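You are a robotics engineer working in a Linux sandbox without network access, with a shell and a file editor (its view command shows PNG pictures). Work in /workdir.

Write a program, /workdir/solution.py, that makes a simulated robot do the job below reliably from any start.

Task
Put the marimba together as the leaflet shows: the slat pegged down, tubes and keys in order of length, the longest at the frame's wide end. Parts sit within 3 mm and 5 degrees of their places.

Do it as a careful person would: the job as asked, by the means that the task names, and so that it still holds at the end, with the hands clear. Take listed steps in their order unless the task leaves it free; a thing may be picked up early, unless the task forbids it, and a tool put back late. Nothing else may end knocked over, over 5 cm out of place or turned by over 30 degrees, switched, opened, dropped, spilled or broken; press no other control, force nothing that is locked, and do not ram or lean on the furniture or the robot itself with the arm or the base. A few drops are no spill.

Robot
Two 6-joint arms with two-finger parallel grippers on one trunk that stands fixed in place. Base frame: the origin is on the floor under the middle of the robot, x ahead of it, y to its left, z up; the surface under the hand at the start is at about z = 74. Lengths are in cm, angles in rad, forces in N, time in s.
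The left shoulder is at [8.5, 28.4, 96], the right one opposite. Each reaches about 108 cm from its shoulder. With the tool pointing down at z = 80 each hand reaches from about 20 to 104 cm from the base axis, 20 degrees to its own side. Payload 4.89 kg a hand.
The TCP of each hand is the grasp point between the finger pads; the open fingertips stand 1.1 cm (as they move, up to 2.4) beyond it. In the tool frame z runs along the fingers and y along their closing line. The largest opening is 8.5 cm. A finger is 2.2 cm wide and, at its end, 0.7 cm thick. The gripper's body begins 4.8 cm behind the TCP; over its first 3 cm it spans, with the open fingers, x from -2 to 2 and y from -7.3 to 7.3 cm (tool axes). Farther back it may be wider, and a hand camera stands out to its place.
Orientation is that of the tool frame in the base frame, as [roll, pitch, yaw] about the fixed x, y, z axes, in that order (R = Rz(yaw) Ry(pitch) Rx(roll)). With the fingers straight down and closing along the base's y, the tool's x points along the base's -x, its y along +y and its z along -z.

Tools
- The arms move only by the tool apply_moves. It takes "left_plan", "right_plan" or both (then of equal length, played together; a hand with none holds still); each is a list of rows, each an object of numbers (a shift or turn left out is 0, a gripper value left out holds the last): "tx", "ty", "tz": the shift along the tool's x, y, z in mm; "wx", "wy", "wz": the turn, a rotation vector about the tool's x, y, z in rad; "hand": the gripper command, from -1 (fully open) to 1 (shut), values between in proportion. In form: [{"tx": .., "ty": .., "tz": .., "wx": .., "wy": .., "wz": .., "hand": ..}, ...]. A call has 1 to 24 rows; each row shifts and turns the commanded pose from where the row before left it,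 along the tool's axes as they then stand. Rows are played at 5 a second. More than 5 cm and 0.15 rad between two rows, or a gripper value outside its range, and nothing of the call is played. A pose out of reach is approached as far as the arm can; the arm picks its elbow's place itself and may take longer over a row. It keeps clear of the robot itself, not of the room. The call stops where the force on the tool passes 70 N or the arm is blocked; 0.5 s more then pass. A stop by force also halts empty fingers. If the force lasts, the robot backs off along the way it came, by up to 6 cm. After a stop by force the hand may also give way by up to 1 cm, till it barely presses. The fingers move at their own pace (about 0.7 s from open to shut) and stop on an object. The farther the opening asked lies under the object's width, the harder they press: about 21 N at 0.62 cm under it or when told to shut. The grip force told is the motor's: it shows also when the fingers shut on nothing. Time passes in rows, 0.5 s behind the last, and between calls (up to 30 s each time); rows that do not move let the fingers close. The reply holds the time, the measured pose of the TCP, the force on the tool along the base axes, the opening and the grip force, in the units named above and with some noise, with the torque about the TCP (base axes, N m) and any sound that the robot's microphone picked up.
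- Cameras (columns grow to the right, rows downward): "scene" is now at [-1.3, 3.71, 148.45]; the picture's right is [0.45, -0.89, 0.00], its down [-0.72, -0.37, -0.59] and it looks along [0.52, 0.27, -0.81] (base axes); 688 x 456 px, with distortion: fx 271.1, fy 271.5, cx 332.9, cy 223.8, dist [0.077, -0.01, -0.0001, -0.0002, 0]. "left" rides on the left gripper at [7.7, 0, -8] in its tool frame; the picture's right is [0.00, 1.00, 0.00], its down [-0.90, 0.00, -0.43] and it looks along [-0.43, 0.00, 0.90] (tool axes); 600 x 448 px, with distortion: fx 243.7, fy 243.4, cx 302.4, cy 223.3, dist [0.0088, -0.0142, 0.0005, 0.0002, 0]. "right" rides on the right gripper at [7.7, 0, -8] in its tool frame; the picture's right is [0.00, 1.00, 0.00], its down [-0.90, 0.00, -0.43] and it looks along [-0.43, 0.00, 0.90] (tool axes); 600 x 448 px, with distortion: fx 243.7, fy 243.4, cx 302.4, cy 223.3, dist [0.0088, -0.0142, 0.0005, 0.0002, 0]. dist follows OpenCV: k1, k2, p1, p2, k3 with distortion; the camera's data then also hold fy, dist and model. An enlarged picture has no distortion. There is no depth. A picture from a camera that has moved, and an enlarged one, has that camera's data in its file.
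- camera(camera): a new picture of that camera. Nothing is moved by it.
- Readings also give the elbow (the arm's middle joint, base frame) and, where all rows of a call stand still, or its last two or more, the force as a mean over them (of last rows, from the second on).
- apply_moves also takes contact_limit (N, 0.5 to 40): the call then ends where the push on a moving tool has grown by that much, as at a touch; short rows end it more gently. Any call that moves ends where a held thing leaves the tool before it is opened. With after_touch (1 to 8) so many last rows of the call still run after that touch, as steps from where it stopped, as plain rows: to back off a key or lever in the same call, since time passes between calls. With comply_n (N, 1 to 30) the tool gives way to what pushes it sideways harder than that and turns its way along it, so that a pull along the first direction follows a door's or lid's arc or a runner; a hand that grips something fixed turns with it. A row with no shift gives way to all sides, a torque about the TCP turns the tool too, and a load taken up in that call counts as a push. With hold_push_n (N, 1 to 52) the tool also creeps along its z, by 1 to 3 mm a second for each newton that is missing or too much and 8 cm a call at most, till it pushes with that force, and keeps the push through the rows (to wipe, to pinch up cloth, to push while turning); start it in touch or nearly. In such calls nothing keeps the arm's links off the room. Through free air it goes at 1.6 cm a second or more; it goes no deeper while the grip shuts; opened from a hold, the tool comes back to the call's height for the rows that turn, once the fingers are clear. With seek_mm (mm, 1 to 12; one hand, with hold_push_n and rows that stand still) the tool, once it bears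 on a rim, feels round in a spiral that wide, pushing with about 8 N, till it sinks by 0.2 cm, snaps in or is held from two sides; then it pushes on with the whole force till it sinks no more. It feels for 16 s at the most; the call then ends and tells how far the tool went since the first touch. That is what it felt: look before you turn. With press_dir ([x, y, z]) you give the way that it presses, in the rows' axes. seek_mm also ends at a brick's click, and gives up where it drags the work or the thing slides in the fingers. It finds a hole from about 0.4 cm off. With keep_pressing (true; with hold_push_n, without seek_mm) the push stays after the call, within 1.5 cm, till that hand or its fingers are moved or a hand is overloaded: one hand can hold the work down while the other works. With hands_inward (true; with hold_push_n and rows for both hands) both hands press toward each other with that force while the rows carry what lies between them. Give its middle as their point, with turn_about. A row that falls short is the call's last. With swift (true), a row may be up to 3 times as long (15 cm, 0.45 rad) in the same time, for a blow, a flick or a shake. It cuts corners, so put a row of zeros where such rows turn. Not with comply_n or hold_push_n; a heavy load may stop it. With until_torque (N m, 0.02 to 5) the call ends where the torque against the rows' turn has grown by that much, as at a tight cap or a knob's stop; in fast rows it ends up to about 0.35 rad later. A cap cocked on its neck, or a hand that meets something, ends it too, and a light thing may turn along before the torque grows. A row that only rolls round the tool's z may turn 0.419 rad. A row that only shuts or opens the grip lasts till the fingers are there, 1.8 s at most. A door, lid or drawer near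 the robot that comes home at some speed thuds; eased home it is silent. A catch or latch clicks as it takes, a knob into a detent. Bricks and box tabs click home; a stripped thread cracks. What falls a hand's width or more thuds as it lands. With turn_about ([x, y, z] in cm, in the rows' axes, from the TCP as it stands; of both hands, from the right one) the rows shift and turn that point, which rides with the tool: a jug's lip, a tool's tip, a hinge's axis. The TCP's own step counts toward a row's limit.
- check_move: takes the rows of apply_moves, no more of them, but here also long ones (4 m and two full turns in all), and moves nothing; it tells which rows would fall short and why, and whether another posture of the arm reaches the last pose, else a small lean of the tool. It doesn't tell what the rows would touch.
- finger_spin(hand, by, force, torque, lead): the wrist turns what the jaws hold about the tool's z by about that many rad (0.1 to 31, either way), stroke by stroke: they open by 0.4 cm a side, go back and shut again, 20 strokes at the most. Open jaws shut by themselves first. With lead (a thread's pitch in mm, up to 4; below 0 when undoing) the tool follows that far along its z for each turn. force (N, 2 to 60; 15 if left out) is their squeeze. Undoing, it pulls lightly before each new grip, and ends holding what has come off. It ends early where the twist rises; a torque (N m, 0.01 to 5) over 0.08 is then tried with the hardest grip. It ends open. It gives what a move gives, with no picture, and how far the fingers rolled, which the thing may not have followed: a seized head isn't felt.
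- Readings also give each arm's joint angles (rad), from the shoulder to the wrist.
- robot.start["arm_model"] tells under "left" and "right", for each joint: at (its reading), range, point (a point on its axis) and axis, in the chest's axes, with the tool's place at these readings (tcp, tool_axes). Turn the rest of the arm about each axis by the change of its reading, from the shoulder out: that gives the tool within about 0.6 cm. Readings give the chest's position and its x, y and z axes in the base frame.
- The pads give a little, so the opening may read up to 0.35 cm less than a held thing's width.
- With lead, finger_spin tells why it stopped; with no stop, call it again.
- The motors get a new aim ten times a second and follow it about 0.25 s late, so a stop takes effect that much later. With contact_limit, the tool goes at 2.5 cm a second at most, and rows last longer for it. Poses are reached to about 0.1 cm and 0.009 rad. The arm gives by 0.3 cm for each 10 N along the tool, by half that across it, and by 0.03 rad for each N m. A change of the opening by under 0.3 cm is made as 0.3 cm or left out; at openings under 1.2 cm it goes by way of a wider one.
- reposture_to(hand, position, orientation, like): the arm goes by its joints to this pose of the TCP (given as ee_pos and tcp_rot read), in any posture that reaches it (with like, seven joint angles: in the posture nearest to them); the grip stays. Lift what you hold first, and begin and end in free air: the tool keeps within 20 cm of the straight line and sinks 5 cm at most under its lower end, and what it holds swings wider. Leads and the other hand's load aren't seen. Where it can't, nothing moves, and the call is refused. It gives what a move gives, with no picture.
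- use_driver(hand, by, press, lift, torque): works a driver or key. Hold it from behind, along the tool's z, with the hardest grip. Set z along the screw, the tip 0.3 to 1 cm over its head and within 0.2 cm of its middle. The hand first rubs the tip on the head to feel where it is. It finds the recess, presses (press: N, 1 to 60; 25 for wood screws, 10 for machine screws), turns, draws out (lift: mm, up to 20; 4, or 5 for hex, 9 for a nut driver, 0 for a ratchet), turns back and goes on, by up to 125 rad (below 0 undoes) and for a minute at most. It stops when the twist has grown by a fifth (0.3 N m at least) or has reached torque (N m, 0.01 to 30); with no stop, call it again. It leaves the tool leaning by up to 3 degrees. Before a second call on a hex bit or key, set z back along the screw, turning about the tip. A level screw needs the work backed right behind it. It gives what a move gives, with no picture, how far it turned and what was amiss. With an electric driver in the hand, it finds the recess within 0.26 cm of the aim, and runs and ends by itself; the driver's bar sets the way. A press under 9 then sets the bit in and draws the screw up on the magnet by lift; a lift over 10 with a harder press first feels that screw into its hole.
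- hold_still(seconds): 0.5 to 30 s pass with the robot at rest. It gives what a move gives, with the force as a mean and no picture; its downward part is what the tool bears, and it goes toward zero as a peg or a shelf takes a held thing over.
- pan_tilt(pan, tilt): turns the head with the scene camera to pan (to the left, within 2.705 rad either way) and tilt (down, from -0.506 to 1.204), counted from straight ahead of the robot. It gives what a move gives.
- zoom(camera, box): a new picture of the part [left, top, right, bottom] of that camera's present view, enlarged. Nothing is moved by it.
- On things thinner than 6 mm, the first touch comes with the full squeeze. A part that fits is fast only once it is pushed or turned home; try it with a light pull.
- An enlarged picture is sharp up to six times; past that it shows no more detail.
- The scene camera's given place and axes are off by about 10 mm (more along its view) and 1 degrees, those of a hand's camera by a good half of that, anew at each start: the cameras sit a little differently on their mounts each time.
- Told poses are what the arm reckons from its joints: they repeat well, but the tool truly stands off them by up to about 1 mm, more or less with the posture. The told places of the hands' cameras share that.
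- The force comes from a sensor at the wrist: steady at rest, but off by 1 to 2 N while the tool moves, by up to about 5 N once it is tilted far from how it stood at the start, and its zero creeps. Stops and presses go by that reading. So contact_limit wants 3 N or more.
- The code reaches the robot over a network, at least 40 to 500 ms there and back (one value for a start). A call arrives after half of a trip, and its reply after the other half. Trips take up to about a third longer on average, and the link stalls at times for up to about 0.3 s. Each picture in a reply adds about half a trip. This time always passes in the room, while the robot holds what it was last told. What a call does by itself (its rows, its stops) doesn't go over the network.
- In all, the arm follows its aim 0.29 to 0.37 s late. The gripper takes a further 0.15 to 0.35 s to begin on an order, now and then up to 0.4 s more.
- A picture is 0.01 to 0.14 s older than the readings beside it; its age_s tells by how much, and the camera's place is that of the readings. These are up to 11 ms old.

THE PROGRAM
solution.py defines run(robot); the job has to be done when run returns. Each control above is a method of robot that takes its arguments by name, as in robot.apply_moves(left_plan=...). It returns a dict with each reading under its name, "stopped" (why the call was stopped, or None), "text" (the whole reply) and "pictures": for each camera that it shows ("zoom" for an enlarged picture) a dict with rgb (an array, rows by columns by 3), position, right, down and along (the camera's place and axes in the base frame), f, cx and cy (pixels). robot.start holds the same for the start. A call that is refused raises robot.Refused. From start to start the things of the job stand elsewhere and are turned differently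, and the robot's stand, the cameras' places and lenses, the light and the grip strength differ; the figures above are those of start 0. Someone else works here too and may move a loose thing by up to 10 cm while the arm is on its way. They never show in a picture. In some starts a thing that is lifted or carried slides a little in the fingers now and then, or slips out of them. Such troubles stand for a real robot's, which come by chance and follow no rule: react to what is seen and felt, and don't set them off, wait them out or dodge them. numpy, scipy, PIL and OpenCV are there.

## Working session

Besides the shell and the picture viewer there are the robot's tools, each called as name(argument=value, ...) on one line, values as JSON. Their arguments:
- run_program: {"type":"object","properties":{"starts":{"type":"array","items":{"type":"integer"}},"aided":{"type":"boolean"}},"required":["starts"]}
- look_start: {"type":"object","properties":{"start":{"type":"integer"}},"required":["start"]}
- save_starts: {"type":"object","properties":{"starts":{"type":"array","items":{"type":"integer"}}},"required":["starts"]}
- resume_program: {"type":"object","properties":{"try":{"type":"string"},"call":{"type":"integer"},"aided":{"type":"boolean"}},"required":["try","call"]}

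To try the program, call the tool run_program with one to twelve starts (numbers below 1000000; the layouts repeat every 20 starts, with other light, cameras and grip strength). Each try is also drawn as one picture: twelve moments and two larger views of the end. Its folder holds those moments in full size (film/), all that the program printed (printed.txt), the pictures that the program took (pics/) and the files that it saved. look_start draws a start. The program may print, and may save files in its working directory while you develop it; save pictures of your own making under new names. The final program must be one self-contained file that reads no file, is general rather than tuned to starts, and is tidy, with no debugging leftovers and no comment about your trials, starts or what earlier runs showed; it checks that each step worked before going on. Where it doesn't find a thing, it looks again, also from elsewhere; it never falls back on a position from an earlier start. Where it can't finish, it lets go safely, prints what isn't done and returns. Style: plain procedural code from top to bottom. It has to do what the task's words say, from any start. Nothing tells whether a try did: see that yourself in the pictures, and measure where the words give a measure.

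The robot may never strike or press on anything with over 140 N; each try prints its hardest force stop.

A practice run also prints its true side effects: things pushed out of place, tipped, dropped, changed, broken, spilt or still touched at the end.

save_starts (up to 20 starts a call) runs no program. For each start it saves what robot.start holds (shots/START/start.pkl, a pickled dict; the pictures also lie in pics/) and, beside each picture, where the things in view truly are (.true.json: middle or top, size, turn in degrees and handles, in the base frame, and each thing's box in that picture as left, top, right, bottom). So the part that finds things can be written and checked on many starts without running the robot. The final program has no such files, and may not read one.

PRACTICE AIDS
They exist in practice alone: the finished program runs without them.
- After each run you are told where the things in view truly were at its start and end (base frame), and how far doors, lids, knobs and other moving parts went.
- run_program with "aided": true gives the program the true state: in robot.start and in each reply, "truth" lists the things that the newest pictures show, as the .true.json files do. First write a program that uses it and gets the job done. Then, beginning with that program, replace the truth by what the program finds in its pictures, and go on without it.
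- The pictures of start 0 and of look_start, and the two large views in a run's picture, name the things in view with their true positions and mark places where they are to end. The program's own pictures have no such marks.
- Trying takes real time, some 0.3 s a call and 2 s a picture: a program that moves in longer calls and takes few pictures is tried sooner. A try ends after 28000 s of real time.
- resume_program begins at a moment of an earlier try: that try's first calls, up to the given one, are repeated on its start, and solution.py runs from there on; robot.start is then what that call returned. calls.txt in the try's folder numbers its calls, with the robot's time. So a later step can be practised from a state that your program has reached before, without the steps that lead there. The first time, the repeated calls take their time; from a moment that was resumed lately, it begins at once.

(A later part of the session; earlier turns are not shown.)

```bash
cd /workdir/dev; cat p3_motion.py p4_watch.py
```

```text
# ---------------------------------------------------------------- reach and clearance

DOWN = np.diag([-1.0, 1.0, -1.0, 1.0])
SIDE = {"left": 1, "right": -1}
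CLEAR_LEVEL = TABLE + PIN_TOP + 2.2


def pointing_down(x, y, z, yaw=0.0):
    return shift(x, y, z) @ turn(z=yaw) @ DOWN


def raised(pose, height):
    return shift(z=height) @ pose


def other_hand(hand):
    return HANDS[1 - HANDS.index(hand)]


def posture(hand, tool):
    """How the arm stands for a tool pose: its wrist joints, its stretch, and the wrist's twist and yaw."""
    shoulder, axis = state["shoulder"][hand], tool[:3, 2]
    wrist = tool[:3, 3] - 24.2 * axis
    x, y = (wrist - shoulder)[:2]
    bearing = np.arctan2(y, x) + SIDE[hand] * np.arcsin(13.4 / max(np.hypot(x, y), 13.4))
    hinge = np.array([-np.sin(bearing), np.cos(bearing), 0])
    link = unit(np.cross(axis, hinge))
    forearm_end = wrist - 10 * link + SIDE[hand] * 13.4 * hinge
    twist = np.arctan2(-link @ tool[:3, 1], -link @ tool[:3, 0])
    return {"joints": np.array([wrist, wrist - 10 * link, forearm_end]), "radius": np.hypot(x, y),
            "stretch": np.linalg.norm(forearm_end - shoulder), "twist": twist,
            "yaw": bearing + twist + wrap(heading(tool) - bearing - twist)}


def strain(hand, tool):
    """0 for a comfortable posture, more toward the arm's limits, infinite beyond them."""
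    arm = posture(hand, tool)
    other_foot = state["shoulder"][other_hand(hand)][:2]
    apart = min(np.linalg.norm(point[:2] - other_foot) for point in (tool[:3, 3], arm["joints"][0]))
    if not (15.6 < arm["stretch"] < 80.5 and arm["radius"] > 17.5 and abs(arm["twist"]) < 2.85 and apart > 28.5):
        return np.inf
    return (2 * ramp(arm["stretch"], 75, 81) + 2 * ramp(arm["stretch"], 21, 15) + 2 * ramp(apart, 34, 28)
            + ramp(abs(arm["twist"]), 2.3, 2.9) + 0.05 * abs(arm["twist"]))


@lru_cache(maxsize=None)
def gripper_planes(opening):
    camera = [(x, y, z) for x in (3, 10.2) for y in (-2.8, 2.8) for z in (-12, -6.8)]
    flange = [(4.5 * np.cos(a), 4.5 * np.sin(a), z) for a in np.arange(8) * np.pi / 4 for z in (-12, -24)]
    return [np.unique(ConvexHull(corners).equations.round(5), axis=0)
            for corners in gripper_corners(opening) + [camera, flange]]


def obstacles(things, around, reach=22):
    """Points of the things near a place, with copies below them, since the hand comes from above."""
    points = np.vstack([skin_of(thing) for thing in things] + [np.zeros((1, 3))])
    points = points[np.linalg.norm(points[:, :2] - around[:2], axis=1) < reach]
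    points = np.vstack([points - (0, 0, drop) for drop in (0, 2.5, 5)])
    return points[points[:, 2] > TABLE - 0.1]


def clearance(tool, opening, points):
    """About how far the gripper stays from the points."""
    local = carry(inverse(tool), points)
    local = local[(abs(local[:, 1]) < 11) & (abs(local[:, 0] - 3) < 11) & (local[:, 2] < 6)]
    return min((local @ planes[:, :3].T + planes[:, 3]).max(1).min(initial=3.0)
               for planes in gripper_planes(round(opening, 1)))


def wrist_is_clear(hand, tool, points):
    joints = posture(hand, tool)["joints"]
    return (joints[:, 2].min() > TABLE + 8
            and np.linalg.norm(points[:, None] - joints, axis=2).min(initial=9) > 8)


def lowest_point(tool, opening):
    corners = np.vstack(gripper_corners(round(opening, 1)) + [(10.2, 0, -6.8)])
    return carry(tool, corners)[:, 2].min()


# ---------------------------------------------------------------- moving

def take_readings(reply):
    for hand in HANDS:
        tool = shift(*(reply[hand + "_ee_pos"] + state["bias"][hand]))
        tool[:3, :3] = Rotation.from_euler("xyz", reply[hand + "_tcp_rot"]).as_matrix()
        state["tool"][hand] = tool
        state["opening"][hand] = float(reply[hand + "_opening"])
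        state["force"][hand] = np.array(reply.get(hand + "_mean force", reply[hand + "_force"]), float)
    load = state["load"]
    if load:
        load["thing"]["pose"] = state["tool"][load["hand"]] @ load["hold"]


def pause(seconds):
    """Let the arm and the fingers come to rest, and read them again."""
    take_readings(state["robot"].hold_still(seconds=seconds))


def rows_between(poses):
    moves = [inverse(one) @ other for one, other in zip(poses, poses[1:])]
    return [dict(zip(("tx", "ty", "tz", "wx", "wy", "wz"), map(float, np.r_[10 * move[:3, 3], turn_of(move)])))
            for move in moves]


def is_near(one, other, distance, angle):
    apart = inverse(one) @ other
    return np.linalg.norm(apart[:3, 3]) < distance and np.linalg.norm(turn_of(apart)) < angle


def play(hand, path, opening=None, **options):
    """Take the tool through the poses and let it come to rest. Returns why it stopped short, or None."""
    for first in range(0, len(path), 24):
        poses = [state["aim"][hand]] + path[first:first + 24]
        rows = rows_between(poses)
        if opening is not None and first == 0:
            rows[0]["hand"] = float(np.clip(1 - opening / 4.25, -1, 1))
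        reply = state["robot"].apply_moves(**{hand + "_plan": rows}, **options)
        take_readings(reply)
        tool = state["tool"][hand]
        stopped = reply["stopped"] or ("out of reach" if "out of reach" in reply["text"] else None)
        if stopped and "row's line" in stopped:
            way = unit(poses[-1][:3, 3] - poses[0][:3, 3])
            state["aim"][hand] = shift(*way * (way @ (tool - poses[-1])[:3, 3])) @ poses[-1]
            return stopped
        if stopped:
            state["aim"][hand] = tool
            if "left the tool" in stopped:
                pause(0.8)
            return stopped
        state["aim"][hand] = poses[-1]
    if not is_near(state["aim"][hand], state["tool"][hand], 0.35, 0.025):
        pause(0.8)
    aim, tool = state["aim"][hand], state["tool"][hand]
    if "hold_push_n" in options or not is_near(aim, tool, 0.5, 0.03):
        log("RESYNC" * ("hold_push_n" not in options), (inverse(aim) @ tool)[:3, 3], 100 * turn_of(inverse(aim) @ tool))  #D
        state["aim"][hand] = shift(*(tool - aim)[:3, 3]) @ aim if is_near(aim, tool, np.inf, 0.03) else tool
    return None


def line(hand, start, end, step=4.0):
    """Poses from start to end, turning the way round that the wrist allows and skirting the arm's foot."""
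    yaws = [posture(hand, pose)["yaw"] for pose in (start, end)]
    tilts = [turn(z=-yaw) @ shift(*-pose[:3, 3]) @ pose for yaw, pose in zip(yaws, (start, end))]
    swing, way = turn_of(inverse(tilts[0]) @ tilts[1]), end[:3, 3] - start[:3, 3]
    count = int(max(np.linalg.norm(way) / step, (abs(yaws[1] - yaws[0]) + np.linalg.norm(swing)) / 0.13)) + 1
    foot = state["shoulder"][hand][:2]
    least = min(26, *(np.linalg.norm(pose[:2, 3] - foot) for pose in (start, end)))
    while True:
        poses = []
        for part in np.arange(count + 1) / count:
            place = start[:3, 3] + part * way
            place[:2] = foot + unit(place[:2] - foot) * max(least, np.linalg.norm(place[:2] - foot))
            poses.append(shift(*place) @ turn(z=yaws[0] + part * (yaws[1] - yaws[0])) @ tilts[0]
                         @ turn(*part * swing))
        if np.linalg.norm(np.diff(poses, axis=0)[:, :3, 3], axis=1).max() < 4.8 or count > 200:
            return poses[1:]
        count += 3


def slide(hand, target, step=2.0, **options):
    return play(hand, line(hand, state["aim"][hand], target, step) + [target] * 2, **options)


def set_opening(hand, opening):
    play(hand, [state["aim"][hand]] * 4, opening)


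def settle_at(hand, target, span, within):
    """Bring the tool exactly to the target; span is how far from it the points lie that matter."""
    for tries in range(5):
        offset = target[:3, 3] - state["tool"][hand][:3, 3]
        swing = turn_of(target @ inverse(state["tool"][hand]))
        if np.linalg.norm((offset + np.cross(swing, span)) * (1, 1, 0.3), axis=1).max() < within + 0.01 * tries:
            return
        aim = state["aim"][hand]
        if slide(hand, shift(*aim[:3, 3] + offset) @ turn(*swing) @ shift(*-aim[:3, 3]) @ aim, 1.0):
            return


def underside(hand, tool):
    """The level of the lowest point of the hand and of what it holds."""
    low, load = lowest_point(tool, 1.5), state["load"]
    if load and load["hand"] == hand:
        low = min(low, skin_of({**load["thing"], "pose": tool @ load["hold"]})[:, 2].min())
    return low


def passes_leaflet(hand, path):
    """Whether the hand, its load and its wrist stay off the leaflet all the way."""
    load = state["load"]
    for leaflet in things_of("leaflet"):
        points = skin_of(leaflet)
        tree = cKDTree(points)
        for tool in path:
            if clearance(tool, 8.5, points) < 1.5 or not wrist_is_clear(hand, tool, points):
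                return False
            if load and tree.query(skin_of({**load["thing"], "pose": tool @ load["hold"]})[::4])[0].min() < 2.5:
                return False
    return True


def travel(hand, target, opening=None):
    """Go up, across above everything on the table, and down to the target. True on arrival."""
    start = state["aim"][hand]
    ends = [raised(pose, max(0, CLEAR_LEVEL - underside(hand, pose))) for pose in (start, target)]
    routes = []
    for detour in ((0, 0, 0), (0, 0, 4), (-10, 0, 0), (-20, 0, 0), (-10, 0, 8), (0, 0, 17)):
        stops = [ends[0], shift(*detour) @ ends[0], shift(*detour) @ ends[1], ends[1]] if any(detour) else ends
        across = [raised(pose, max(0, CLEAR_LEVEL - underside(hand, pose)))
                  for one, other in zip(stops, stops[1:]) for pose in line(hand, one, other)]
        faults = 2 * (not passes_leaflet(hand, across)) + any(np.isinf(strain(hand, pose)) for pose in across)
        routes.append((faults, across))
        if not faults:
            break
    up = line(hand, start, ends[0], 2.5) + [ends[0]]
    rest = min(routes, key=lambda route: route[0])[1] + [ends[1]] + line(hand, ends[1], target, 2.5) + [target] * 2
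    if opening is not None and underside(hand, start) < CLEAR_LEVEL - 0.5:
        return not (play(hand, up) or play(hand, rest, opening))
    return not play(hand, up + rest, opening)


def park(hand):
    x, y, _ = state["shoulder"][hand]
    place = pointing_down(x + 24, y + SIDE[hand] * 18, TABLE + 38)
    if np.linalg.norm((place - state["tool"][hand])[:3, 3]) > 3:
        travel(hand, place)


def give_room(hand):
    """Take the other hand out of the way."""
    park(other_hand(hand))


# ---------------------------------------------------------------- keeping track of the table

# Where the hands look from, relative to the frame: (x, y, height, yaw) and (x, y outward).
CALIBRATION_STOPS = ((0, -4, 27, 1.1), (0, 4, 27, -1.1), (-4, 0, 22, 0.0))
SURVEY_STOPS = ((-12, 28), (13, 34), (-6, 48))
LOOSE_KINDS = ("slat", "tube", "block", "peg", "key")


def look(hand):
    reply = state["robot"].camera(camera=hand)
    view = make_view(hand, reply["pictures"][hand], state["opening"][hand])
    if hand in state["calibrated"]:
        note_bare_table(view)
    dev_view(view, reply)  #D
    return view


def look_down_on(hand, x, y, height=33, yaw=0.0):
    """A view from above a place, or from as near to that as the arm gets."""
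    foot = state["shoulder"][hand][:2]
    outward = np.array([x, y]) - foot
    place = foot + unit(outward) * np.clip(np.linalg.norm(outward), 24, 82)
    give_room(hand)
    travel(hand, pointing_down(*place, TABLE + height, yaw), None if state["load"] else 8.5)
    return look(hand)


def nearer_hand(y):
    return "left" if y > 0 else "right"


def the_frame():
    return things_of("frame")[0]


def loose_things():
    held = [state["load"]["thing"]] if state["load"] else []
    return [thing for thing in all_but(*riders(), *held) if thing["kind"] not in ("frame", "leaflet")]


def forget(*things):
    state["things"] = all_but(*things)


def calibrate(hand, gaze):
    """Find the frame and the slat, and by them the mount of the hand's camera. Returns the views."""
    for x, y in ((-6, 0), (0, 0), (-4, 15), (-4, -15), (8, 0), (-4, 35), (-4, -35)):
        views = [look_down_on(hand, gaze[0] + x, gaze[1] + y)]
        for kind in ("frame", "slat"):
            find(kind, views)
        marks = things_of("frame") + things_of("slat")
        if things_of("frame"):
            centre = np.mean([mark["pose"][:2, 3] for mark in marks], axis=0)
            views += [look_down_on(hand, *(centre + stop[:2]), *stop[2:]) for stop in CALIBRATION_STOPS]
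            if fit_mount(hand, views):
                return views
        log("calibration failed", hand, len(marks))  #D
        forget(*marks)
        state["mount"][hand] = np.eye(4)
    return None


def survey(gaze):
    """Calibrate both cameras and find everything on the table."""
    views = []
    for hand in HANDS:
        own = calibrate(hand, gaze)
        if own is None:
            return False
        for view in own:
            note_bare_table(view)
        gaze = state["centre"] = the_frame()["pose"][:2, 3]
        views += own + [look_down_on(hand, gaze[0] + x, gaze[1] + SIDE[hand] * y) for x, y in SURVEY_STOPS]
    for kinds in (("slat", "key", "block"), LOOSE_KINDS, LOOSE_KINDS):
        for kind in kinds:
            find(kind, views)
        leeways = [0.3 * thing["leeway"] * (1, 1, 0, 0, 0, 1) for thing in state["things"]]
        fit(state["things"], views, leeways, (3, 2, 1.5), hands=HANDS)
        if not any(missing_ranks(kind) for kind in LOOSE_KINDS):
            break
    find_leaflet(views)
    for y in gaze[1] + np.array([0, 22, -22]):
        if not things_of("leaflet"):
            views.append(look_down_on(nearer_hand(y), gaze[0] + 14, y, 38))
            find_leaflet(views)
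    search(LOOSE_KINDS, gaze)
    note_work_area()
    return True


def search(kinds, near):
    """Look for what is missing, first around a place and then all over the table."""
    centre = state["centre"]
    stops = [(near[0] + x, near[1] + y, 33, yaw)
             for x, y, yaw in ((0, 0, 0), (5, -9, 0.8), (5, 9, -0.8), (-12, 0, 0))]
    stops += [(centre[0] + x, centre[1] + y, 33, 0) for y in (48, 24, 0, -24, -48) for x in (-12, 14)]
    views = []
    for stop in stops:
        if not any(missing_ranks(kind) for kind in kinds):
            break
        views = views[-3:] + [look_down_on(nearer_hand(stop[1]), *stop)]
        if things_of("frame"):
            kinds = set(kinds) | {thing["kind"] for thing in drop_moved_things(views[-1])}
        for kind in kinds:
            find(kind, views)
        log("search", kinds, stop, [missing_ranks(kind) for kind in kinds])  #D
    dev_world()  #D


def drop_moved_things(view, target=None):
    """Forget and return the loose things that the view shows to be no longer where they were."""
    moved = []
    for thing in loose_things():
        far = np.linalg.norm(middle_of(thing) - camera_of(view)[:3, 3]) > 48
        share, count = (1, 0) if far else support(thing, [view])
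        if count < 20 or (thing is not target and (count < 40 or share > 0.7)):
            continue
        before, vacant = thing["pose"], colour_share(thing, [view], "table")
        fit([thing], [view], [0.4 * thing["leeway"]], (6, 4, 2, 1.5))
        if thing is target:
            fit_propped(thing, view)
        share, way = support(thing, [view])[0], np.linalg.norm((thing["pose"] - before)[:2, 3])
        log("  review", thing["kind"], thing["rank"], share, count, vacant, (thing["pose"] - before)[:3, 3], dev_error(thing))  #D
        if (thing is target or vacant > 0.35) and (share < 0.55 or way > 0.8):
            moved.append(thing)
        elif thing is not target and (share < 0.7 or way > 0.8):
            thing["pose"] = before
    forget(*moved)
    return moved


def table_is_as_known(view, target):
    """Check the things in view; any that have been moved are found again."""
    moved = drop_moved_things(view, target)
    kinds = {thing["kind"] for thing in moved}
    if moved:
        log("MOVED", [(thing["kind"], thing["rank"]) for thing in moved])  #D
        search(kinds, middle_of(moved[0]))
    return not moved


def frame_is_as_known(view):
    """Fit the frame to the view; if it has been moved, find it again."""
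    frame = the_frame()
    before = frame["pose"] = levelled(frame["pose"])
    fit([frame], [view], [(0.3, 0.3, 0.1, 0.003, 0.003, 0.01)], (6, 4, 2, 1.5), [before @ shift(z=12)])
    share = support(frame, [view])[0]
    log("  frame", share, (frame["pose"] - before)[:3, 3], dev_error(frame))  #D
    if share < 0.5:
        forget(frame)
        search(["frame"], before[:3, 3])
        if not things_of("frame"):
            raise Stuck("the frame cannot be found")
    for rider in riders():
        rider["pose"] = the_frame()["pose"] @ rider["seat"]
    return share >= 0.5


def holding():
    load = state["load"]
    return bool(load) and state["opening"][load["hand"]] > 0.35 * WIDTH[load["thing"]["kind"]]


def locate_load(view):
    """Measure how the held thing sits between the fingers, where it may have slid or swung."""
    load = state["load"]
    thing, pads = load["thing"], view["tool"] @ shift(z=1.8)
    firm, sliding, free = ((0.05, 0.04, 0.04, 0.004, 0.012, 0.01), (0.2, 0.04, 0.4, 0.004, 0.012, 0.01),
                           (0.4, 0.05, 0.3, 0.02, 0.15, 0.02))
    starts = [(0, 0, firm), (0, 0, sliding)] + [
        (slid, swung, free) for swung in (0, 0.1, -0.1, 0.22, -0.22, 0.4, -0.4, 0.65, -0.65, 1, -1)
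        for slid in (0, 0.7, -0.7)]
    best = (0, None)
    for index, (slid, swung, leeway) in enumerate(starts):
        thing["pose"] = pads @ shift(x=slid) @ turn(y=swung) @ inverse(pads) @ view["tool"] @ load["hold"]
        fit([thing], [view], [leeway], (12, 8, 5, 3, 1.5) if index else (4, 2, 1.5), [pads])
        share, count = support(thing, [view])
        log("    load start", index, share, count, (inverse(view["tool"]) @ thing["pose"] - load["hold"])[:3, 3], turn_of(inverse(view["tool"]) @ thing["pose"] @ inverse(load["hold"])) * 100)  #D
        if count >= 20 and share > best[0] + (0.03, 0.05, 0.1)[min(index, 3) - 1]:
            best = share, inverse(view["tool"]) @ thing["pose"]
        if index >= 2 and best[0] > 0.72:
            break
    if best[0] > 0.5:
        load["hold"] = best[1]
    thing["pose"] = view["tool"] @ load["hold"]
    log("  load", best[0], dev_error(thing))  #D
    return best[0] > 0.5
```

```bash
cd /workdir/dev; cat p5_plan.py; cat devhooks.py; cat x2.py
```

```text
# ---------------------------------------------------------------- planning a move

def holds(thing):
    """Ways to hold a thing: (cost, its pose in the tool's axes, how far short of its seat it is let go)."""
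    kind, tip = thing["kind"], fingertip(WIDTH[thing["kind"]])
    ways = []
    if kind in BARS:
        offsets = (2.4, 7.2) if kind == "slat" else np.arange(0, key_length(thing["rank"]) / 2 - 1.1, 1.2)
        for offset in {way * offset for offset in offsets for way in (-1, 1)}:
            for slant in (0, 0.15, -0.15, 0.3, -0.3, 0.45, -0.45):
                tool = shift(offset, 0, 0.18 + np.sin(abs(slant))) @ turn(y=slant) @ DOWN @ shift(z=-tip)
                ways.append((0.3 * abs(offset) + 0.08 * offset ** 2 + 8 * abs(slant), inverse(tool), 0))
        return sorted(ways, key=lambda way: way[0])
    top, depth = (PEG_LONG, 1.3) if kind == "peg" else (tube_length(thing["rank"]), 1.15)
    lying = lean(thing["pose"]) > 0.9
    for slant in (-0.52, -0.65, -0.79, -0.92, -1.05) if lying else (0, 0.2, -0.2, 0.4, -0.4):
        lead = min(0.8, 1.2 * abs(slant), 0.6 / np.cos(slant) - 1.1 if lying and kind == "peg" else 1)
        tool = shift(z=top - depth) @ turn(y=slant) @ DOWN @ shift(lead * np.sign(slant), 0, -tip)
        short = max(0, depth + (1.1 - lead) * np.sin(abs(slant)) - 1.55)
        ways.append((3 * abs(slant + 0.75 * lying), inverse(tool), short))
    if lying:
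        grips, beyond = ([top - 0.85], 0.55) if kind == "peg" else ([(top - TUBE_NECK) / 2, 0.9], 1.0)
        for (cost, grip), way, tilt in product(enumerate(grips, 1), (-1, 1), (0, 0.4, -0.4, 0.8, -0.8)):
            tool = (shift(z=grip) @ turn(y=way * (np.pi / 2 - tilt)) @ DOWN
                    @ shift(1.1 * way * np.sin(tilt), 0, beyond - tip))
            ways.append((cost + 4 * abs(tilt), inverse(tool), 0))
    return sorted(ways, key=lambda way: way[0])


def stances(kind, pose, hold, points, margins):
    """Tool poses that hold a thing at a pose with room for the gripper: (cost, tool, opening)."""
    found = []
    for spin in np.linspace(0, 2 * np.pi, 2 if kind in BARS else 24, endpoint=False):
        tool = pose @ turn(z=spin) @ inverse(hold)
        roll = abs(tool[2, 1])
        lift = TABLE + 0.12 - lowest_point(tool, WIDTH[kind]) + 0.4 * roll * margins[0]
        if tool[2, 2] > -0.45 or roll > (0.5 if kind in BARS else 0.3) or lift > 0.4:
            continue
        tool = raised(tool, max(lift, 0))
        near = points[points[:, 2] > lowest_point(tool, WIDTH[kind]) - 0.05]
        for margin in margins:
            gap = clearance(tool, WIDTH[kind] + margin, near)
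            if gap > 0.1:
                cost = 4 * ramp(gap, 1.2, 0) ** 2 + 0.6 * ramp(gap, 3, 0) + 1.5 - margin + 10 * roll
                found.append((cost, tool, WIDTH[kind] + margin))
    return found


def note_failure(hand, tool):
    state["failures"].append((hand, tool))


def distrust(hand, tool):
    """The extra cost of a tool pose that is like ones that have failed."""
    return sum((2 + 2 * (hand == other)) * is_near(tool, failed, 2, 0.4)
               + (hand == other) * is_near(tool, failed, 3, np.inf)
               for other, failed in state["failures"] if abs(tool - failed)[:2, 3].max() < 3)


def best_stance(hand, found, pose, points, other_end=None):
    """The cheapest stance that the arm reaches, down at the pose and lifted clear above it.

    Given the tool's pose at the other end of the carry, little turning between the two is preferred.
    """
    def effort(tool):
        turning = 0 if other_end is None else posture(hand, tool)["yaw"] - posture(hand, other_end)["yaw"]
        lifted = raised(tool, max(CLEAR_LEVEL - pose[2, 3], 8))
        return distrust(hand, tool) + max(strain(hand, tool), strain(hand, lifted)) + 0.06 * turning ** 2

    rated = [(cost + effort(tool), tool, opening) for cost, tool, opening in found]
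    for stance in sorted(rated, key=lambda stance: stance[0]):
        if np.isfinite(stance[0]) and wrist_is_clear(hand, stance[1], points):
            return stance
    return np.inf, None, None


def where(place):
    return the_frame()["pose"] @ place["seat"] if "seat" in place else place["spot"]


def plan_move(thing, place, ignored=()):
    """The best hand, hold and stance for bringing a thing straight to a place, or None."""
    kind, goal, others = thing["kind"], where(place), all_but(thing, *ignored)
    here, there = obstacles(others, middle_of(thing), 40), obstacles(others, goal[:3, 3], 40)
    best = {"cost": np.inf}
    for cost, hold, short in holds(thing):
        if cost >= best["cost"]:
            break
        picks = stances(kind, thing["pose"], hold, here, (1.5, 1.0, 0.6))
        puts = stances(kind, raised(goal, short), hold, there, (0.9,)) if picks else []
        for hand in HANDS:
            put = best_stance(hand, puts, goal, there, best_stance(hand, picks, thing["pose"], here)[1])
            pick = best_stance(hand, picks, thing["pose"], here, put[1])
            total = cost + pick[0] + put[0] - 0.6
            if total < best["cost"]:
                best = {"cost": total, "hand": hand, "thing": thing, "place": place, "hold": hold, "short": short,
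                        "grip": inverse(thing["pose"]) @ pick[1], "opening": pick[2]}
    return best if np.isfinite(best["cost"]) else None


def free_spots(thing):
    """Places on bare table where a thing could rest meanwhile, the roomiest and handiest first."""
    free = cv2.morphologyEx(state["bare"] * state["work area"], cv2.MORPH_CLOSE, np.ones((5, 5), np.uint8))
    for other in all_but(thing):
        free[cells_of(skin_of(other))] = 0
    room = CELL * cv2.distanceTransform(np.pad(free[1:-1, 1:-1], 1), cv2.DIST_L2, 3)
    if thing["kind"] in BARS:
        rests = [(0, turn(z=angle) @ shift(z=TABLE)) for angle in np.arange(6) * np.pi / 6]
    else:
        rests = [(0 if thing["kind"] == "tube" else 6, shift(z=TABLE))]
        if lean(thing["pose"]) > 0.9:
            lying = lying_pose(thing["kind"], thing["rank"])
            rests += [(3, turn(z=angle) @ lying) for angle in np.arange(8) * np.pi / 4]
    grid = ground_grid(0)[::12, ::12].reshape(-1, 3)
    handy = sum(ramp(abs(np.linalg.norm(grid[:, :2] - state["shoulder"][hand][:2], axis=1) - 55), 15, 35)
                for hand in HANDS)
    spots = []
    for cost, rest in rests:
        points = carry(rest, skin(thing["kind"], thing["rank"])[::3])
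        gaps = room[cells_of(grid[:, None] + points)].min(1)
        costs = np.where(gaps > 2, cost + 3 * handy - np.minimum(gaps, 8), np.inf)
        for _ in range(6):
            index = costs.argmin()
            if np.isfinite(costs[index]):
                spots.append((costs[index], {"spot": shift(*grid[index]) @ rest}))
            costs[np.linalg.norm(grid - grid[index], axis=1) < 9] = np.inf
    return [place for _, place in sorted(spots, key=lambda spot: spot[0])]


def plan_detour(thing, place):
    """A move that makes the straight one possible: of the thing to a free spot, or of a neighbour aside."""
    for spot in free_spots(thing):
        plan = plan_move(thing, spot)
        if plan and plan_move(new_thing(thing["kind"], thing["rank"], spot["spot"]), place, [thing]):
            return plan
    tree = cKDTree(skin_of(thing))
    neighbours = [(tree.query(skin_of(other))[0].min(), other) for other in loose_things()
                  if other is not thing and other["kind"] in WIDTH]
    for gap, other in sorted(neighbours, key=lambda pair: pair[0]):
        for spot in free_spots(other) if gap < 7 else ():
            aside = skin_of({**other, "pose": spot["spot"]})
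            if tree.query(aside)[0].min() > 10 and (plan := plan_move(other, spot)):
                return plan
    return None


def strokes(thing, points):
    """Straight pushes on a thing as rows of fingertip places, those that bring it most into the open first."""
    own, others = skin_of(thing), cKDTree(points[:, :2])
    found = []
    for angle in heading(thing["pose"]) + np.arange(24) * np.pi / 12:
        axes = shift(*middle_of(thing)) @ turn(z=angle)
        local = carry(inverse(axes), own)
        room = sum(others.query(own[:, :2] + far * axes[:2, 0])[0].min() for far in (2, 4, 6, 8))
        if state["work area"][cells_of(own + 10 * axes[:3, 0])].all():
            for side in np.linspace(local[:, 1].min(), local[:, 1].max(), 7):
                back = local[abs(local[:, 1] - side) < 1.5, 0].min()
                found.append((room - 2 * abs(side), carry(axes, [(back + far, side, 0) for far in range(-2, 9, 2)])))
    return [places for _, places in sorted(found, key=lambda stroke: -stroke[0])]


def plan_sweep(thing):
    """For a thing that cannot be gripped: the hand and the two ends of a push with shut fingers, or None."""
    own = obstacles([thing], middle_of(thing))
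    points = obstacles(all_but(thing), middle_of(thing), 40)
    tools = [turn(z=bearing) @ turn(y=tilt) @ turn(z=spin) @ DOWN @ shift(z=-fingertip(0)) for tilt, bearing, spin
             in product((0.25, 0.6, 0.9), np.arange(12) * np.pi / 6, np.arange(4) * np.pi / 2)]
    tools = [raised(tool, skin_of(thing)[:, 2].min() + 0.25 - lowest_point(tool, 0)) for tool in tools]
    for places, tool, hand in product(strokes(thing, points), tools, HANDS):
        path = [shift(*place[:2]) @ tool for place in places]
        if (clearance(path[0], 0, own) > 0.15 and all(clearance(pose, 0, points) > 0.2 for pose in path)
                and all(np.isfinite(best_stance(hand, [(0, pose, 0)], thing["pose"], points)[0]) for pose in path)):
            return hand, path[0], path[-1]
    return None




# ---- dev hooks
import pickle as _pk, time as _tm, traceback as _tb
_D = {"n": 0, "truth": {}, "last": None, "t0": _tm.process_time(), "calls": 0}
_NAMES=['longest','second longest','third longest','middle','third shortest','second shortest','shortest']
def _f(a):
    if isinstance(a,(float,np.floating)): return f"{a:.2f}"
    if isinstance(a,(np.ndarray,tuple,list)): return "["+" ".join(_f(x) for x in a)+"]"
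    return str(a)
def log(*a): print(f"{_D['calls']}/{_D['n']}", *[_f(x) for x in a])
def dev_last(): return str(_D["last"]["stopped"])
def dev_pose(T): return np.r_[T[:3,3],heading(T),lean(T)]
def dev_error(t):
    name={'frame':'marimba frame','slat':'tube slat','peg':'slat peg','tube':_NAMES[t['rank']]+' bamboo tube','key':_NAMES[t['rank']]+' marimba key'}.get(t['kind'])
    c=[middle_of(t)-q['centre'] for q in _D["truth"] if q['name']==name]
    return "err"+_f(min(c,key=np.linalg.norm)) if c else ""
def dev_world():
    log("WORLD", " ".join(f"{t['kind'][0]}{t['rank']}({middle_of(t)[0]:.1f},{middle_of(t)[1]:.1f}{',LYING' if lean(t['pose'])>.5 else ''})" for t in state["things"] if t["seat"] is None), len(state["things"]))
def dev_view(view, reply):
    _D["n"] += 1; _D["calls"] += 1
    if reply.get("truth"): _D["truth"] = reply["truth"]
    p=dict(reply["pictures"][view["hand"]]); p["png"]=cv2.imencode(".png",np.asarray(p.pop("rgb"),np.uint8))[1]
    st={k:v for k,v in state.items() if k!="robot"}; st["bare"]=np.packbits(st["bare"])
    _pk.dump({"picture":p,"hand":view["hand"],"state":st,"truth":_D["truth"],"call":_D["calls"]},open(f"v{_D['n']:03d}.pkl","wb"))
_take = take_readings
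def take_readings(reply):
    if reply is not state["robot"].start: _D["calls"] += 1
    _D["last"] = reply
    if reply.get("truth"): _D["truth"] = reply["truth"]
    if "left_ee_pos" not in reply: log("NO READINGS", list(reply)); return
    _take(reply)
_play = play
def play(hand, path, opening=None, **options):
    r = _play(hand, path, opening, **options)
    if r and "row's line" not in r and "seek_mm" not in options: log("STOP", hand, r[:150], dev_pose(state["tool"][hand]), dev_pose(path[-1]), state["opening"][hand], state["force"][hand])
    return r
_run = run
def run(robot):
    try: _run(robot)
    except Exception: print(_tb.format_exc())
    log("END sim", _D["last"]["time_s"], "cpu", _tm.process_time()-_D["t0"])
    print(" " * 3000)
def restore(robot, run, n):
    d=_pk.load(open(f"/workdir/runs/{run}/v{n:03d}.pkl","rb")); st=d["state"]; sh=ground_grid(0).shape[:2]
    st["bare"]=np.unpackbits(st["bare"])[:sh[0]*sh[1]].reshape(sh).astype(bool)
    st['white']={h:(w[0] if isinstance(w,tuple) else w) for h,w in st['white'].items()}
    state.clear(); state.update(failures=[]); state.update(st, robot=robot); _D["calls"]=d["call"]; _D["n"]=n; _D["truth"]=d["truth"]
def guarded(f):
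    def g(robot):
        try: f(robot)
        except Exception: print(_tb.format_exc())
        log("END cpu", _tm.process_time()-_D["t0"]); print(" " * 3000)
    return g

_rng = [None]
_play2 = play
def play(hand, path, opening=None, **o):
    load = state["load"]
    if _rng[0] is None: _rng[0] = np.random.default_rng(int(np.asarray(state["robot"].start["pictures"]["left"]["rgb"], np.int64).sum()))
    rng = _rng[0]
    if load and len(path) > 12 and not o and "tested" not in load and load["hand"] == hand:
        load["tested"] = True
        kind = load["thing"]["kind"]
        if rng.random() < {"peg": 0.45, "slat": 0.25, "tube": 0.25, "key": 0.3}[kind]:
            i = int(rng.integers(3, 0.72 * len(path)))
            if i > 3 and (r := _play2(hand, path[:i - 3])): return r
            rows = rows_between([state["aim"][hand]] + path[i - 3:i + 3])
            rows[3]["hand"] = 1 - (WIDTH[kind] + 0.6) / 4.25
            take_readings(state["robot"].apply_moves(**{hand + "_plan": rows + [{}, {"hand": 1}, {}, {}, {}]}))
            state["aim"][hand] = path[:i + 3][-1]
            log("STOP TESTDROP", kind, load["thing"]["rank"], i, len(path), path[i][:3, 3])
            return "the held thing left the tool"
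    return _play2(hand, path, opening, **o)
```

```bash
cd /workdir/dev; cat p6_job.py
```

```text
# ---------------------------------------------------------------- picking up and putting down

# Sideways offsets for one try after the other at a hole or a pair of pins.
NUDGES = ((0, 0), (0, 0), (0.13, 0), (-0.13, 0), (0, 0.13), (0, -0.13), (0.26, 0), (-0.26, 0), (0, 0))


def pick_up(plan):
    """Come down on the thing, looking twice on the way, and grip it. True if it is in the hand."""
    hand, thing = plan["hand"], plan["thing"]
    give_room(hand)
    if not travel(hand, raised(thing["pose"] @ plan["grip"], 8), plan["opening"]):
        note_failure(hand, thing["pose"] @ plan["grip"])
        return False
    for last in (False, True):
        if not table_is_as_known(look(hand), thing):
            return False
        grip = thing["pose"] @ plan["grip"]
        height = 0 if last else skin_of(thing)[:, 2].max() + 1 - lowest_point(grip, plan["opening"])
        above = raised(grip, state["aim"][hand][2, 3] - grip[2, 3])
        slide(hand, above)
        if last:
            settle_at(hand, above, np.zeros((1, 3)), 0.1)
        down = raised(state["aim"][hand], min(height, 8) + grip[2, 3] - state["tool"][hand][2, 3])
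        stopped = slide(hand, down, 0.3 if last else 0.5, contact_limit=6)
        if stopped and state["tool"][hand][2, 3] > grip[2, 3] + 0.25:
            log("BUMP", stopped, state["tool"][hand][:3, 3], grip[:3, 3])  #D
            note_failure(hand, grip)
            slide(hand, raised(state["aim"][hand], 8))
            table_is_as_known(look(hand), thing)
            return False
    if stopped:
        slide(hand, raised(state["aim"][hand], 0.3))
    miss = (inverse(state["tool"][hand]) @ grip)[:3, 3]
    set_opening(hand, 0)
    log("  gripped", state["opening"][hand], miss, state["force"][hand])  #D
    if not -0.45 < state["opening"][hand] - WIDTH[thing["kind"]] < 0.7:
        note_failure(hand, grip)
        set_opening(hand, plan["opening"])
        slide(hand, raised(state["aim"][hand], 8))
        return False
    state["load"] = {"hand": hand, "thing": thing, "hold": shift(miss[0], 0, miss[2]) @ plan["hold"],
                     "short": plan["short"], "from": {"spot": thing["pose"]}}
    slide(hand, raised(state["aim"][hand], 3), 0.8)
    return True


def entry_depth(thing, place):
    """How far above its seat a thing begins to engage."""
    if "spot" in place:
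        return 0
    return {"slat": 0, "peg": PEG_SHAFT, "tube": tube_length(thing["rank"]) - TUBE_NECK,
            "key": PIN_TOP - FELT_TOP}[thing["kind"]]


def guide_points(thing):
    """The points of a thing that have to meet the frame's holes or pins."""
    x = {"slat": PEG_HOLE, "key": rail_offset(station(thing["rank"]))}.get(thing["kind"], 0)
    return np.array([(-x, 0, 0), (x, 0, 0)], float)


def misfit(thing, goal):
    """How far a thing is from a pose: sideways, upward, and in lean."""
    local = inverse(goal) @ thing["pose"]
    points = guide_points(thing)
    apart = min((carry(local, points) - points[::way] for way in (1, -1)), key=np.linalg.norm)
    return np.linalg.norm(apart[:, :2], axis=1).max(), apart[:, 2].max(), np.arccos(min(local[2, 2], 1))


def height_above(goal):
    return state["load"]["thing"]["pose"][2, 3] - goal[2, 3]


def hover(goal, height):
    """Bring the held thing exactly above a pose."""
    load = state["load"]
    pose = raised(goal, height)
    tool = pose @ inverse(load["hold"])
    aim = state["aim"][load["hand"]]
    drop = aim[2, 3] - tool[2, 3]
    if drop > 1:
        stopped = slide(load["hand"], raised(tool, drop)) or slide(load["hand"], tool, 0.5, contact_limit=6)
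    else:
        stopped = (drop < -0.3 and slide(load["hand"], raised(aim, -drop), 0.8)) or slide(load["hand"], tool, 1.0)
    if stopped:
        return False
    settle_at(load["hand"], tool, carry(pose, guide_points(load["thing"])) - tool[:3, 3], 0.045)
    log("  hover", height, misfit(load["thing"], pose))  #D
    return holding()


def lower(goal, height, step, limit):
    """Go straight down till the held thing is that high above a pose. False if it meets something first."""
    hand = state["load"]["hand"]
    drop = height_above(goal) - height
    stopped = drop > 0.05 and slide(hand, raised(state["aim"][hand], -drop), step, contact_limit=limit)
    log("  lower", height, height_above(goal), state["force"][hand], str(stopped)[:30])  #D
    return not stopped


def ease_down(goal, height, step, limit, free_force):
    """Lower the held thing in its hole; where it catches, give way to the hole's sideways push."""
    hand = state["load"]["hand"]
    for _ in range(4):
        if lower(goal, height, step, limit) or height_above(goal) < height + 0.25:
            return True
        pause(0.6)
        push = (state["force"][hand] - free_force)[:2]
        log("  ease", push)  #D
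        if np.linalg.norm(push) < 0.3 or not holding():
            break
        slide(hand, shift(*0.09 * unit(push), 0.15) @ state["aim"][hand])
        step = 0.15
    return False


def slat_hole(view, goal):
    """The goal, shifted by as much as the slat lies off its own place there."""
    slat = things_of("slat")[0]
    for widths in ((5, 3, 1.5), (24, 16, 10, 5, 3, 1.5)):
        fit([slat], [view], [(0.3, 0.3, 0.02, 0, 0.001, 0.015)], widths, [slat["pose"]])
        if support(slat, [view])[0] > 0.6:
            break
    slat["seat"] = inverse(the_frame()["pose"]) @ slat["pose"]
    x = (inverse(the_frame()["pose"]) @ goal)[0, 3]
    hole = carry(slat["pose"], (x * np.sign(slat["seat"][0, 0]), 0, 0))
    offset = hole - carry(the_frame()["pose"], (x, 0, CROSSBAR_TOP))
    log("  slat hole", offset, support(slat, [view]))  #D
    return shift(*offset[:2]) @ goal


def learn_from_touch(goal, height):
    """A touch tells how high the held thing is; the picture leaves that open along the line of sight."""
    load = state["load"]
    tool, error = state["tool"][load["hand"]], height - height_above(goal)
    sight = load["thing"]["pose"][:3, 3] - carry(tool, CAMERA_IN_TOOL)
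    if -0.5 < error < -0.08 or 0.25 < error < 0.5:
        load["thing"]["pose"] = shift(*sight * 0.8 * error / sight[2]) @ load["thing"]["pose"]
        load["hold"] = inverse(tool) @ load["thing"]["pose"]


def feed_peg(goal, offset):
    """Put the peg's tip into the slat, draw the slat over the crossbar's hole, and push the peg down."""
    load = state["load"]
    hand = load["hand"]
    free_force = state["force"][hand]
    if not lower(goal, PEG_SHAFT - 0.6, 0.1, 7) and height_above(goal) > PEG_SHAFT - 0.4:
        learn_from_touch(goal, PEG_SHAFT)
        if not ease_down(goal, PEG_SHAFT - 0.6, 0.1, 7, free_force):
            return False
    if np.linalg.norm(offset) > 0.05:
        slide(hand, shift(*offset) @ state["aim"][hand], 0.15)
    ease_down(goal, load["short"] - 0.1, 0.12, 8, free_force)
    if holding() and height_above(goal) > PEG_SHAFT - SLAT_THICK - 0.5:
        aim = state["aim"][hand]
        play(hand, [aim] * 4, hold_push_n=9, seek_mm=2, press_dir=(-aim[2, :3]).tolist())
        log("  seek", height_above(goal), dev_last()[:60])  #D
    return height_above(goal) < PEG_SHAFT - SLAT_THICK - 0.3


def feed_tube(goal, entry):
    """Lower a tube through the slat till its collar rests on it."""
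    free_force = state["force"][state["load"]["hand"]]
    if not lower(goal, entry - 1.2, 0.12, 5) and height_above(goal) > entry - 0.25:
        learn_from_touch(goal, entry)
        return False
    if ease_down(goal, entry - 1.2, 0.12, 5, free_force) and ease_down(goal, 0.5, 0.45, 6, free_force):
        lower(goal, -0.15, 0.1, 3)
    return height_above(goal) < 0.8


def feed_bar(goal, entry):
    """Lower the slat onto the crossbars, or a key over its pins."""
    if entry and not lower(goal, entry - 0.8, 0.1, 3.5) and height_above(goal) > entry - 0.45:
        return False
    if lower(goal, 0.5, 0.2, 6):
        lower(goal, -0.15, 0.1, 3)
    return height_above(goal) < 0.8


def bring_home(place, spin):
    """From above the place, look, line up and lower the held thing. True once it sits there."""
    load = state["load"]
    hand, thing = load["hand"], load["thing"]
    kind, entry = thing["kind"], entry_depth(thing, place)
    tries = 0
    for _ in range(len(NUDGES)):
        view = look(hand)
        if not (holding() and locate_load(view)) or ("seat" in place and not frame_is_as_known(view)):
            return False
        goal = where(place) @ spin
        mouth = slat_hole(view, goal) if "seat" in place and kind not in BARS else goal
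        sideways, upward, _ = misfit(thing, goal)
        log("  misfit", sideways, upward, _, (inverse(mouth) @ thing["pose"])[:3, 3])  #D
        if upward < 0.3 and sideways < (0.07 + 0.03 * tries if kind == "slat" else 0.28):
            return True
        high = height_above(goal) > entry + 3 and "seat" in place
        if not hover(mouth @ shift(*NUDGES[tries * (kind != "slat")]), entry + 0.7):
            return False
        if high:
            continue
        if "spot" in place:
            lower(goal, -0.3, 0.1, 3)
            return True
        if kind == "peg":
            down = feed_peg(goal, (goal - mouth)[:3, 3])
        else:
            down = feed_tube(goal, entry) if kind == "tube" else feed_bar(goal, entry)
        tries += 1
        if down and kind not in BARS:
            return True
        if not down:
            slide(hand, raised(state["aim"][hand], entry + 0.8 - height_above(goal)), 0.8)
    return False


def let_go(opening):
    hand = state["load"]["hand"]
    state["load"] = None
    set_opening(hand, opening)
    play(hand, [raised(state["aim"][hand], height) for height in (0.4, 0.9, 1.5, 2.2, 3, 4.5, 6, 8, 8, 8)])
    return hand


def put_down(place):
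    """Carry the held thing to a place and leave it there. False if it is not there in the end."""
    load = state["load"]
    hand, thing = load["hand"], load["thing"]
    for _ in range(3):
        goal = where(place)
        points = obstacles(all_but(thing), goal[:3, 3], 40)
        found = stances(thing["kind"], raised(goal, load["short"]), load["hold"], points, (0.9,))
        cost, tool, opening = best_stance(hand, found, goal, points, state["aim"][hand])
        if np.isinf(cost) or not holding():
            return False
        spin = turn(z=heading(inverse(goal) @ tool @ load["hold"]))
        give_room(hand)
        arrived = travel(hand, raised(tool, max(CLEAR_LEVEL - underside(hand, tool), 0)))
        if arrived and bring_home(place, spin) and holding():
            thing["pose"] = raised(where(place) @ spin, max(height_above(where(place)), 0) * ("seat" in place))
            let_go(opening)
            return True
        if holding():
            note_failure(hand, tool)
    return False


def press_peg(hand, peg, goal):
    """Push a peg that stands proud down with the shut fingers."""
    hold = inverse(shift(z=PEG_LONG) @ DOWN @ shift(z=-fingertip(0)))
    points = obstacles(all_but(peg), goal[:3, 3], 40)
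    found = stances("peg", goal, hold, points, (0,))
    hand = min(HANDS, key=lambda other: best_stance(other, found, goal, points)[0] + (other != hand))
    tool = best_stance(hand, found, goal, points)[1]
    give_room(hand)
    if tool is not None and travel(hand, raised(tool, PEG_SHAFT), 0):
        slide(hand, raised(tool, -0.2), 0.2, contact_limit=5)
        for force in (12, 30, 48):
            if state["tool"][hand][2, 3] > tool[2, 3] + 0.05:
                play(hand, [state["aim"][hand]] * 8, hold_push_n=force)
        log("  pressed", state["tool"][hand][2, 3] - tool[2, 3])  #D
        peg["pose"] = raised(goal, max(0, state["tool"][hand][2, 3] - tool[2, 3]))
        slide(hand, raised(tool, 7))
        set_opening(hand, 4)
    return hand


def check_seat(thing, place, view):
    """Fit a thing where it was put and count it as seated if the picture shows it in its place."""
    goal = where(place)
    leeway = (0.2, 0.2, 0.1, 0.01, 0.02, 0.02) if thing["kind"] in BARS else (0.05, 0.05, 0.2, 0.01, 0.01, 0)
    fit([thing], [view], [leeway], (7, 4, 2, 1.5), [thing["pose"] @ shift(z=entry_depth(thing, place))])
    share = support(thing, [view])[0]
    sideways, upward, tilt = misfit(thing, goal)
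    highest = {"tube": 0.4, "key": 0.35}.get(thing["kind"], 0.25)
    seated = share > 0.5 and sideways < 0.3 and -0.6 < upward < highest and tilt < 0.07
    log("  SEATED" if seated else "  NOT SEATED", thing["kind"], thing["rank"], share, sideways, upward, tilt, dev_error(thing))  #D
    thing["seat"] = inverse(the_frame()["pose"]) @ thing["pose"] if seated else None
    thing["leeway"] = LOOSE
    if share <= 0.5:
        forget(thing)


def stands_proud(thing, goal):
    """Whether a thing is a peg that is in its hole but not fully down."""
    sideways, upward, tilt = misfit(thing, goal)
    return (thing["kind"] == "peg" and any(thing is other for other in loose_things())
            and sideways < 0.3 and 0.2 < upward < PEG_SHAFT - SLAT_THICK and tilt < 0.15)


def finish_step(hand, thing, step):
    """Look whether a thing that has been let go sits in its place; a peg is pressed down if need be."""
    for _ in range(2):
        if stands_proud(thing, where(step)):
            hand = press_peg(hand, thing, where(step))
        view = look(hand)
        if frame_is_as_known(view):
            check_seat(thing, step, view)
        if not stands_proud(thing, where(step)):
            return


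def carry_out(plan):
    """Make the planned move and see what came of it."""
    hand, thing, place = plan["hand"], plan["thing"], plan["place"]
    log("PLAN", thing["kind"], thing["rank"], hand, plan["cost"], plan["opening"], list(place), dev_pose(thing["pose"] @ plan["grip"]), plan["hold"][:3, 3])  #D
    if not pick_up(plan):
        return
    if not put_down(place):
        empty_hand()
    elif "seat" in place:
        finish_step(hand, thing, place)


def empty_hand():
    """Set the held thing down on the table; if it has slipped out, find where it went."""
    load = state["load"]
    hand, thing = load["hand"], load["thing"]
    log("EMPTY HAND", holding())  #D
    load["short"] = 0
    for place in free_spots(thing)[:12] if holding() else ():
        if holding() and put_down(place):
            return
    if holding():
        tool = load["from"]["spot"] @ inverse(load["hold"])
        travel(hand, raised(tool, 8))
        slide(hand, tool, 0.3, contact_limit=4)
    where_lost = middle_of(thing)
    let_go(WIDTH[thing["kind"]] + 1)
    forget(thing)
    search([thing["kind"]], where_lost)


def sweep(hand, start, end):
    """Push a thing gently along the table with the shut fingers."""
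    log("STOP SWEEP", hand, dev_pose(start), dev_pose(end))  #D
    give_room(hand)
    if travel(hand, raised(start, 6), 0):
        slide(hand, start, 0.4, contact_limit=4)
        if state["tool"][hand][2, 3] < start[2, 3] + 0.3:
            slide(hand, end, 0.4, contact_limit=4)
    slide(hand, raised(state["aim"][hand], 8))


# ---------------------------------------------------------------- the job

def steps():
    """The leaflet's steps in their order."""
    slat_top = CROSSBAR_TOP + SLAT_THICK
    rows = [("the slat", "slat", 0, 0, CROSSBAR_TOP)]
    rows += [(f"the peg at the {end} end", "peg", 0, side * PEG_HOLE, slat_top - PEG_SHAFT)
             for end, side in (("wide", -1), ("narrow", 1))]
    rows += [(f"tube {rank + 1}", "tube", rank, station(rank), slat_top + TUBE_NECK - tube_length(rank))
             for rank in range(7)]
    rows += [(f"key {rank + 1}", "key", rank, station(rank), FELT_TOP) for rank in range(7)]
    return [{"name": name, "kind": kind, "rank": rank, "seat": shift(x, 0, z) @ turn(z=np.pi / 2 * (kind == "key"))}
            for name, kind, rank, x, z in rows]


def rider_at(step):
    for rider in riders():
        if rider["kind"] == step["kind"] and abs(rider["seat"][0, 3] - step["seat"][0, 3]) < 1:
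            return rider
    return None


def open_steps():
    return [step for step in steps() if rider_at(step) is None]


def attempt(step):
    """One try at a step, or at a move that prepares it."""
    def candidates():
        return [thing for thing in loose_things() if (thing["kind"], thing["rank"]) == (step["kind"], step["rank"])]

    if not candidates():
        search([step["kind"]], state["centre"])
    if not candidates():
        raise Stuck(f"{step['name']} cannot be found")
    plans = [plan for thing in candidates() if (plan := plan_move(thing, step))]
    plans = plans or [plan for thing in candidates() if (plan := plan_detour(thing, step))]
    if plans:
        carry_out(min(plans, key=lambda plan: plan["cost"]))
    else:
        log("NO PLAN", step["name"])  #D
        near = middle_of(candidates()[0])
        if stroke := plan_sweep(candidates()[0]):
            sweep(*stroke)
        forget(*candidates())
        search([step["kind"]], near)


def inspect(kind):
    """Look over the frame and check again all things of a kind that sit on it."""
    for _ in range(2):
        x, y = the_frame()["pose"][:2, 3]
        view = look_down_on(nearer_hand(y), x + 3, y, 30)
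        if frame_is_as_known(view):
            for step in steps():
                if step["kind"] == kind and rider_at(step):
                    check_seat(rider_at(step), step, view)
            return


def assemble():
    tries = {}
    while todo := open_steps():
        step = todo[0]
        tries[step["name"]] = tries.get(step["name"], 0) + 1
        if tries[step["name"]] > 14:
            raise Stuck(f"{step['name']} cannot be brought to its place")
        attempt(step)
        if all(other["kind"] != step["kind"] for other in open_steps()):
            inspect(step["kind"])


def set_up(robot):
    start = robot.start
    state.clear()
    state.update(robot=robot, things=[], failures=[], load=None, calibrated=set(), white={}, tool={}, opening={},
                 force={}, camera={}, shoulder={}, bias={hand: np.zeros(3) for hand in HANDS},
                 mount={hand: np.eye(4) for hand in HANDS}, bare=np.zeros(ground_grid(0).shape[:2], bool))
    take_readings(start)
    chest = shift(*start["chest position"])
    chest[:3, :3] = np.array(start["chest axes"], float).T
    for hand in HANDS:
        tool, told = state["tool"][hand], told_camera(start["pictures"][hand])
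        state["camera"][hand] = inverse(tool) @ told
        state["camera"][hand][:3, 3] = CAMERA_IN_TOOL
        state["bias"][hand] = told[:3, 3] - carry(tool, CAMERA_IN_TOOL)
        state["shoulder"][hand] = carry(chest, start["arm_model"][hand]["point"][0])
    take_readings(start)
    state["aim"] = dict(state["tool"])
    head = told_camera(start["pictures"]["scene"])
    state["centre"] = head[:3, 3] + head[:3, 2] * (TABLE - head[2, 3]) / head[2, 2]


def run(robot):
    set_up(robot)
    try:
        if not survey(state["centre"]):
            raise Stuck("the frame cannot be found")
        assemble()
    except (Stuck, robot.Refused) as trouble:
        print("Stopped:", trouble)
        if state["load"]:
            empty_hand()
    for hand in HANDS:
        park(hand)
    left_over = [step["name"] for step in open_steps()]
    print("Not done: " + ", ".join(left_over) if left_over else "The marimba is put together.")
```

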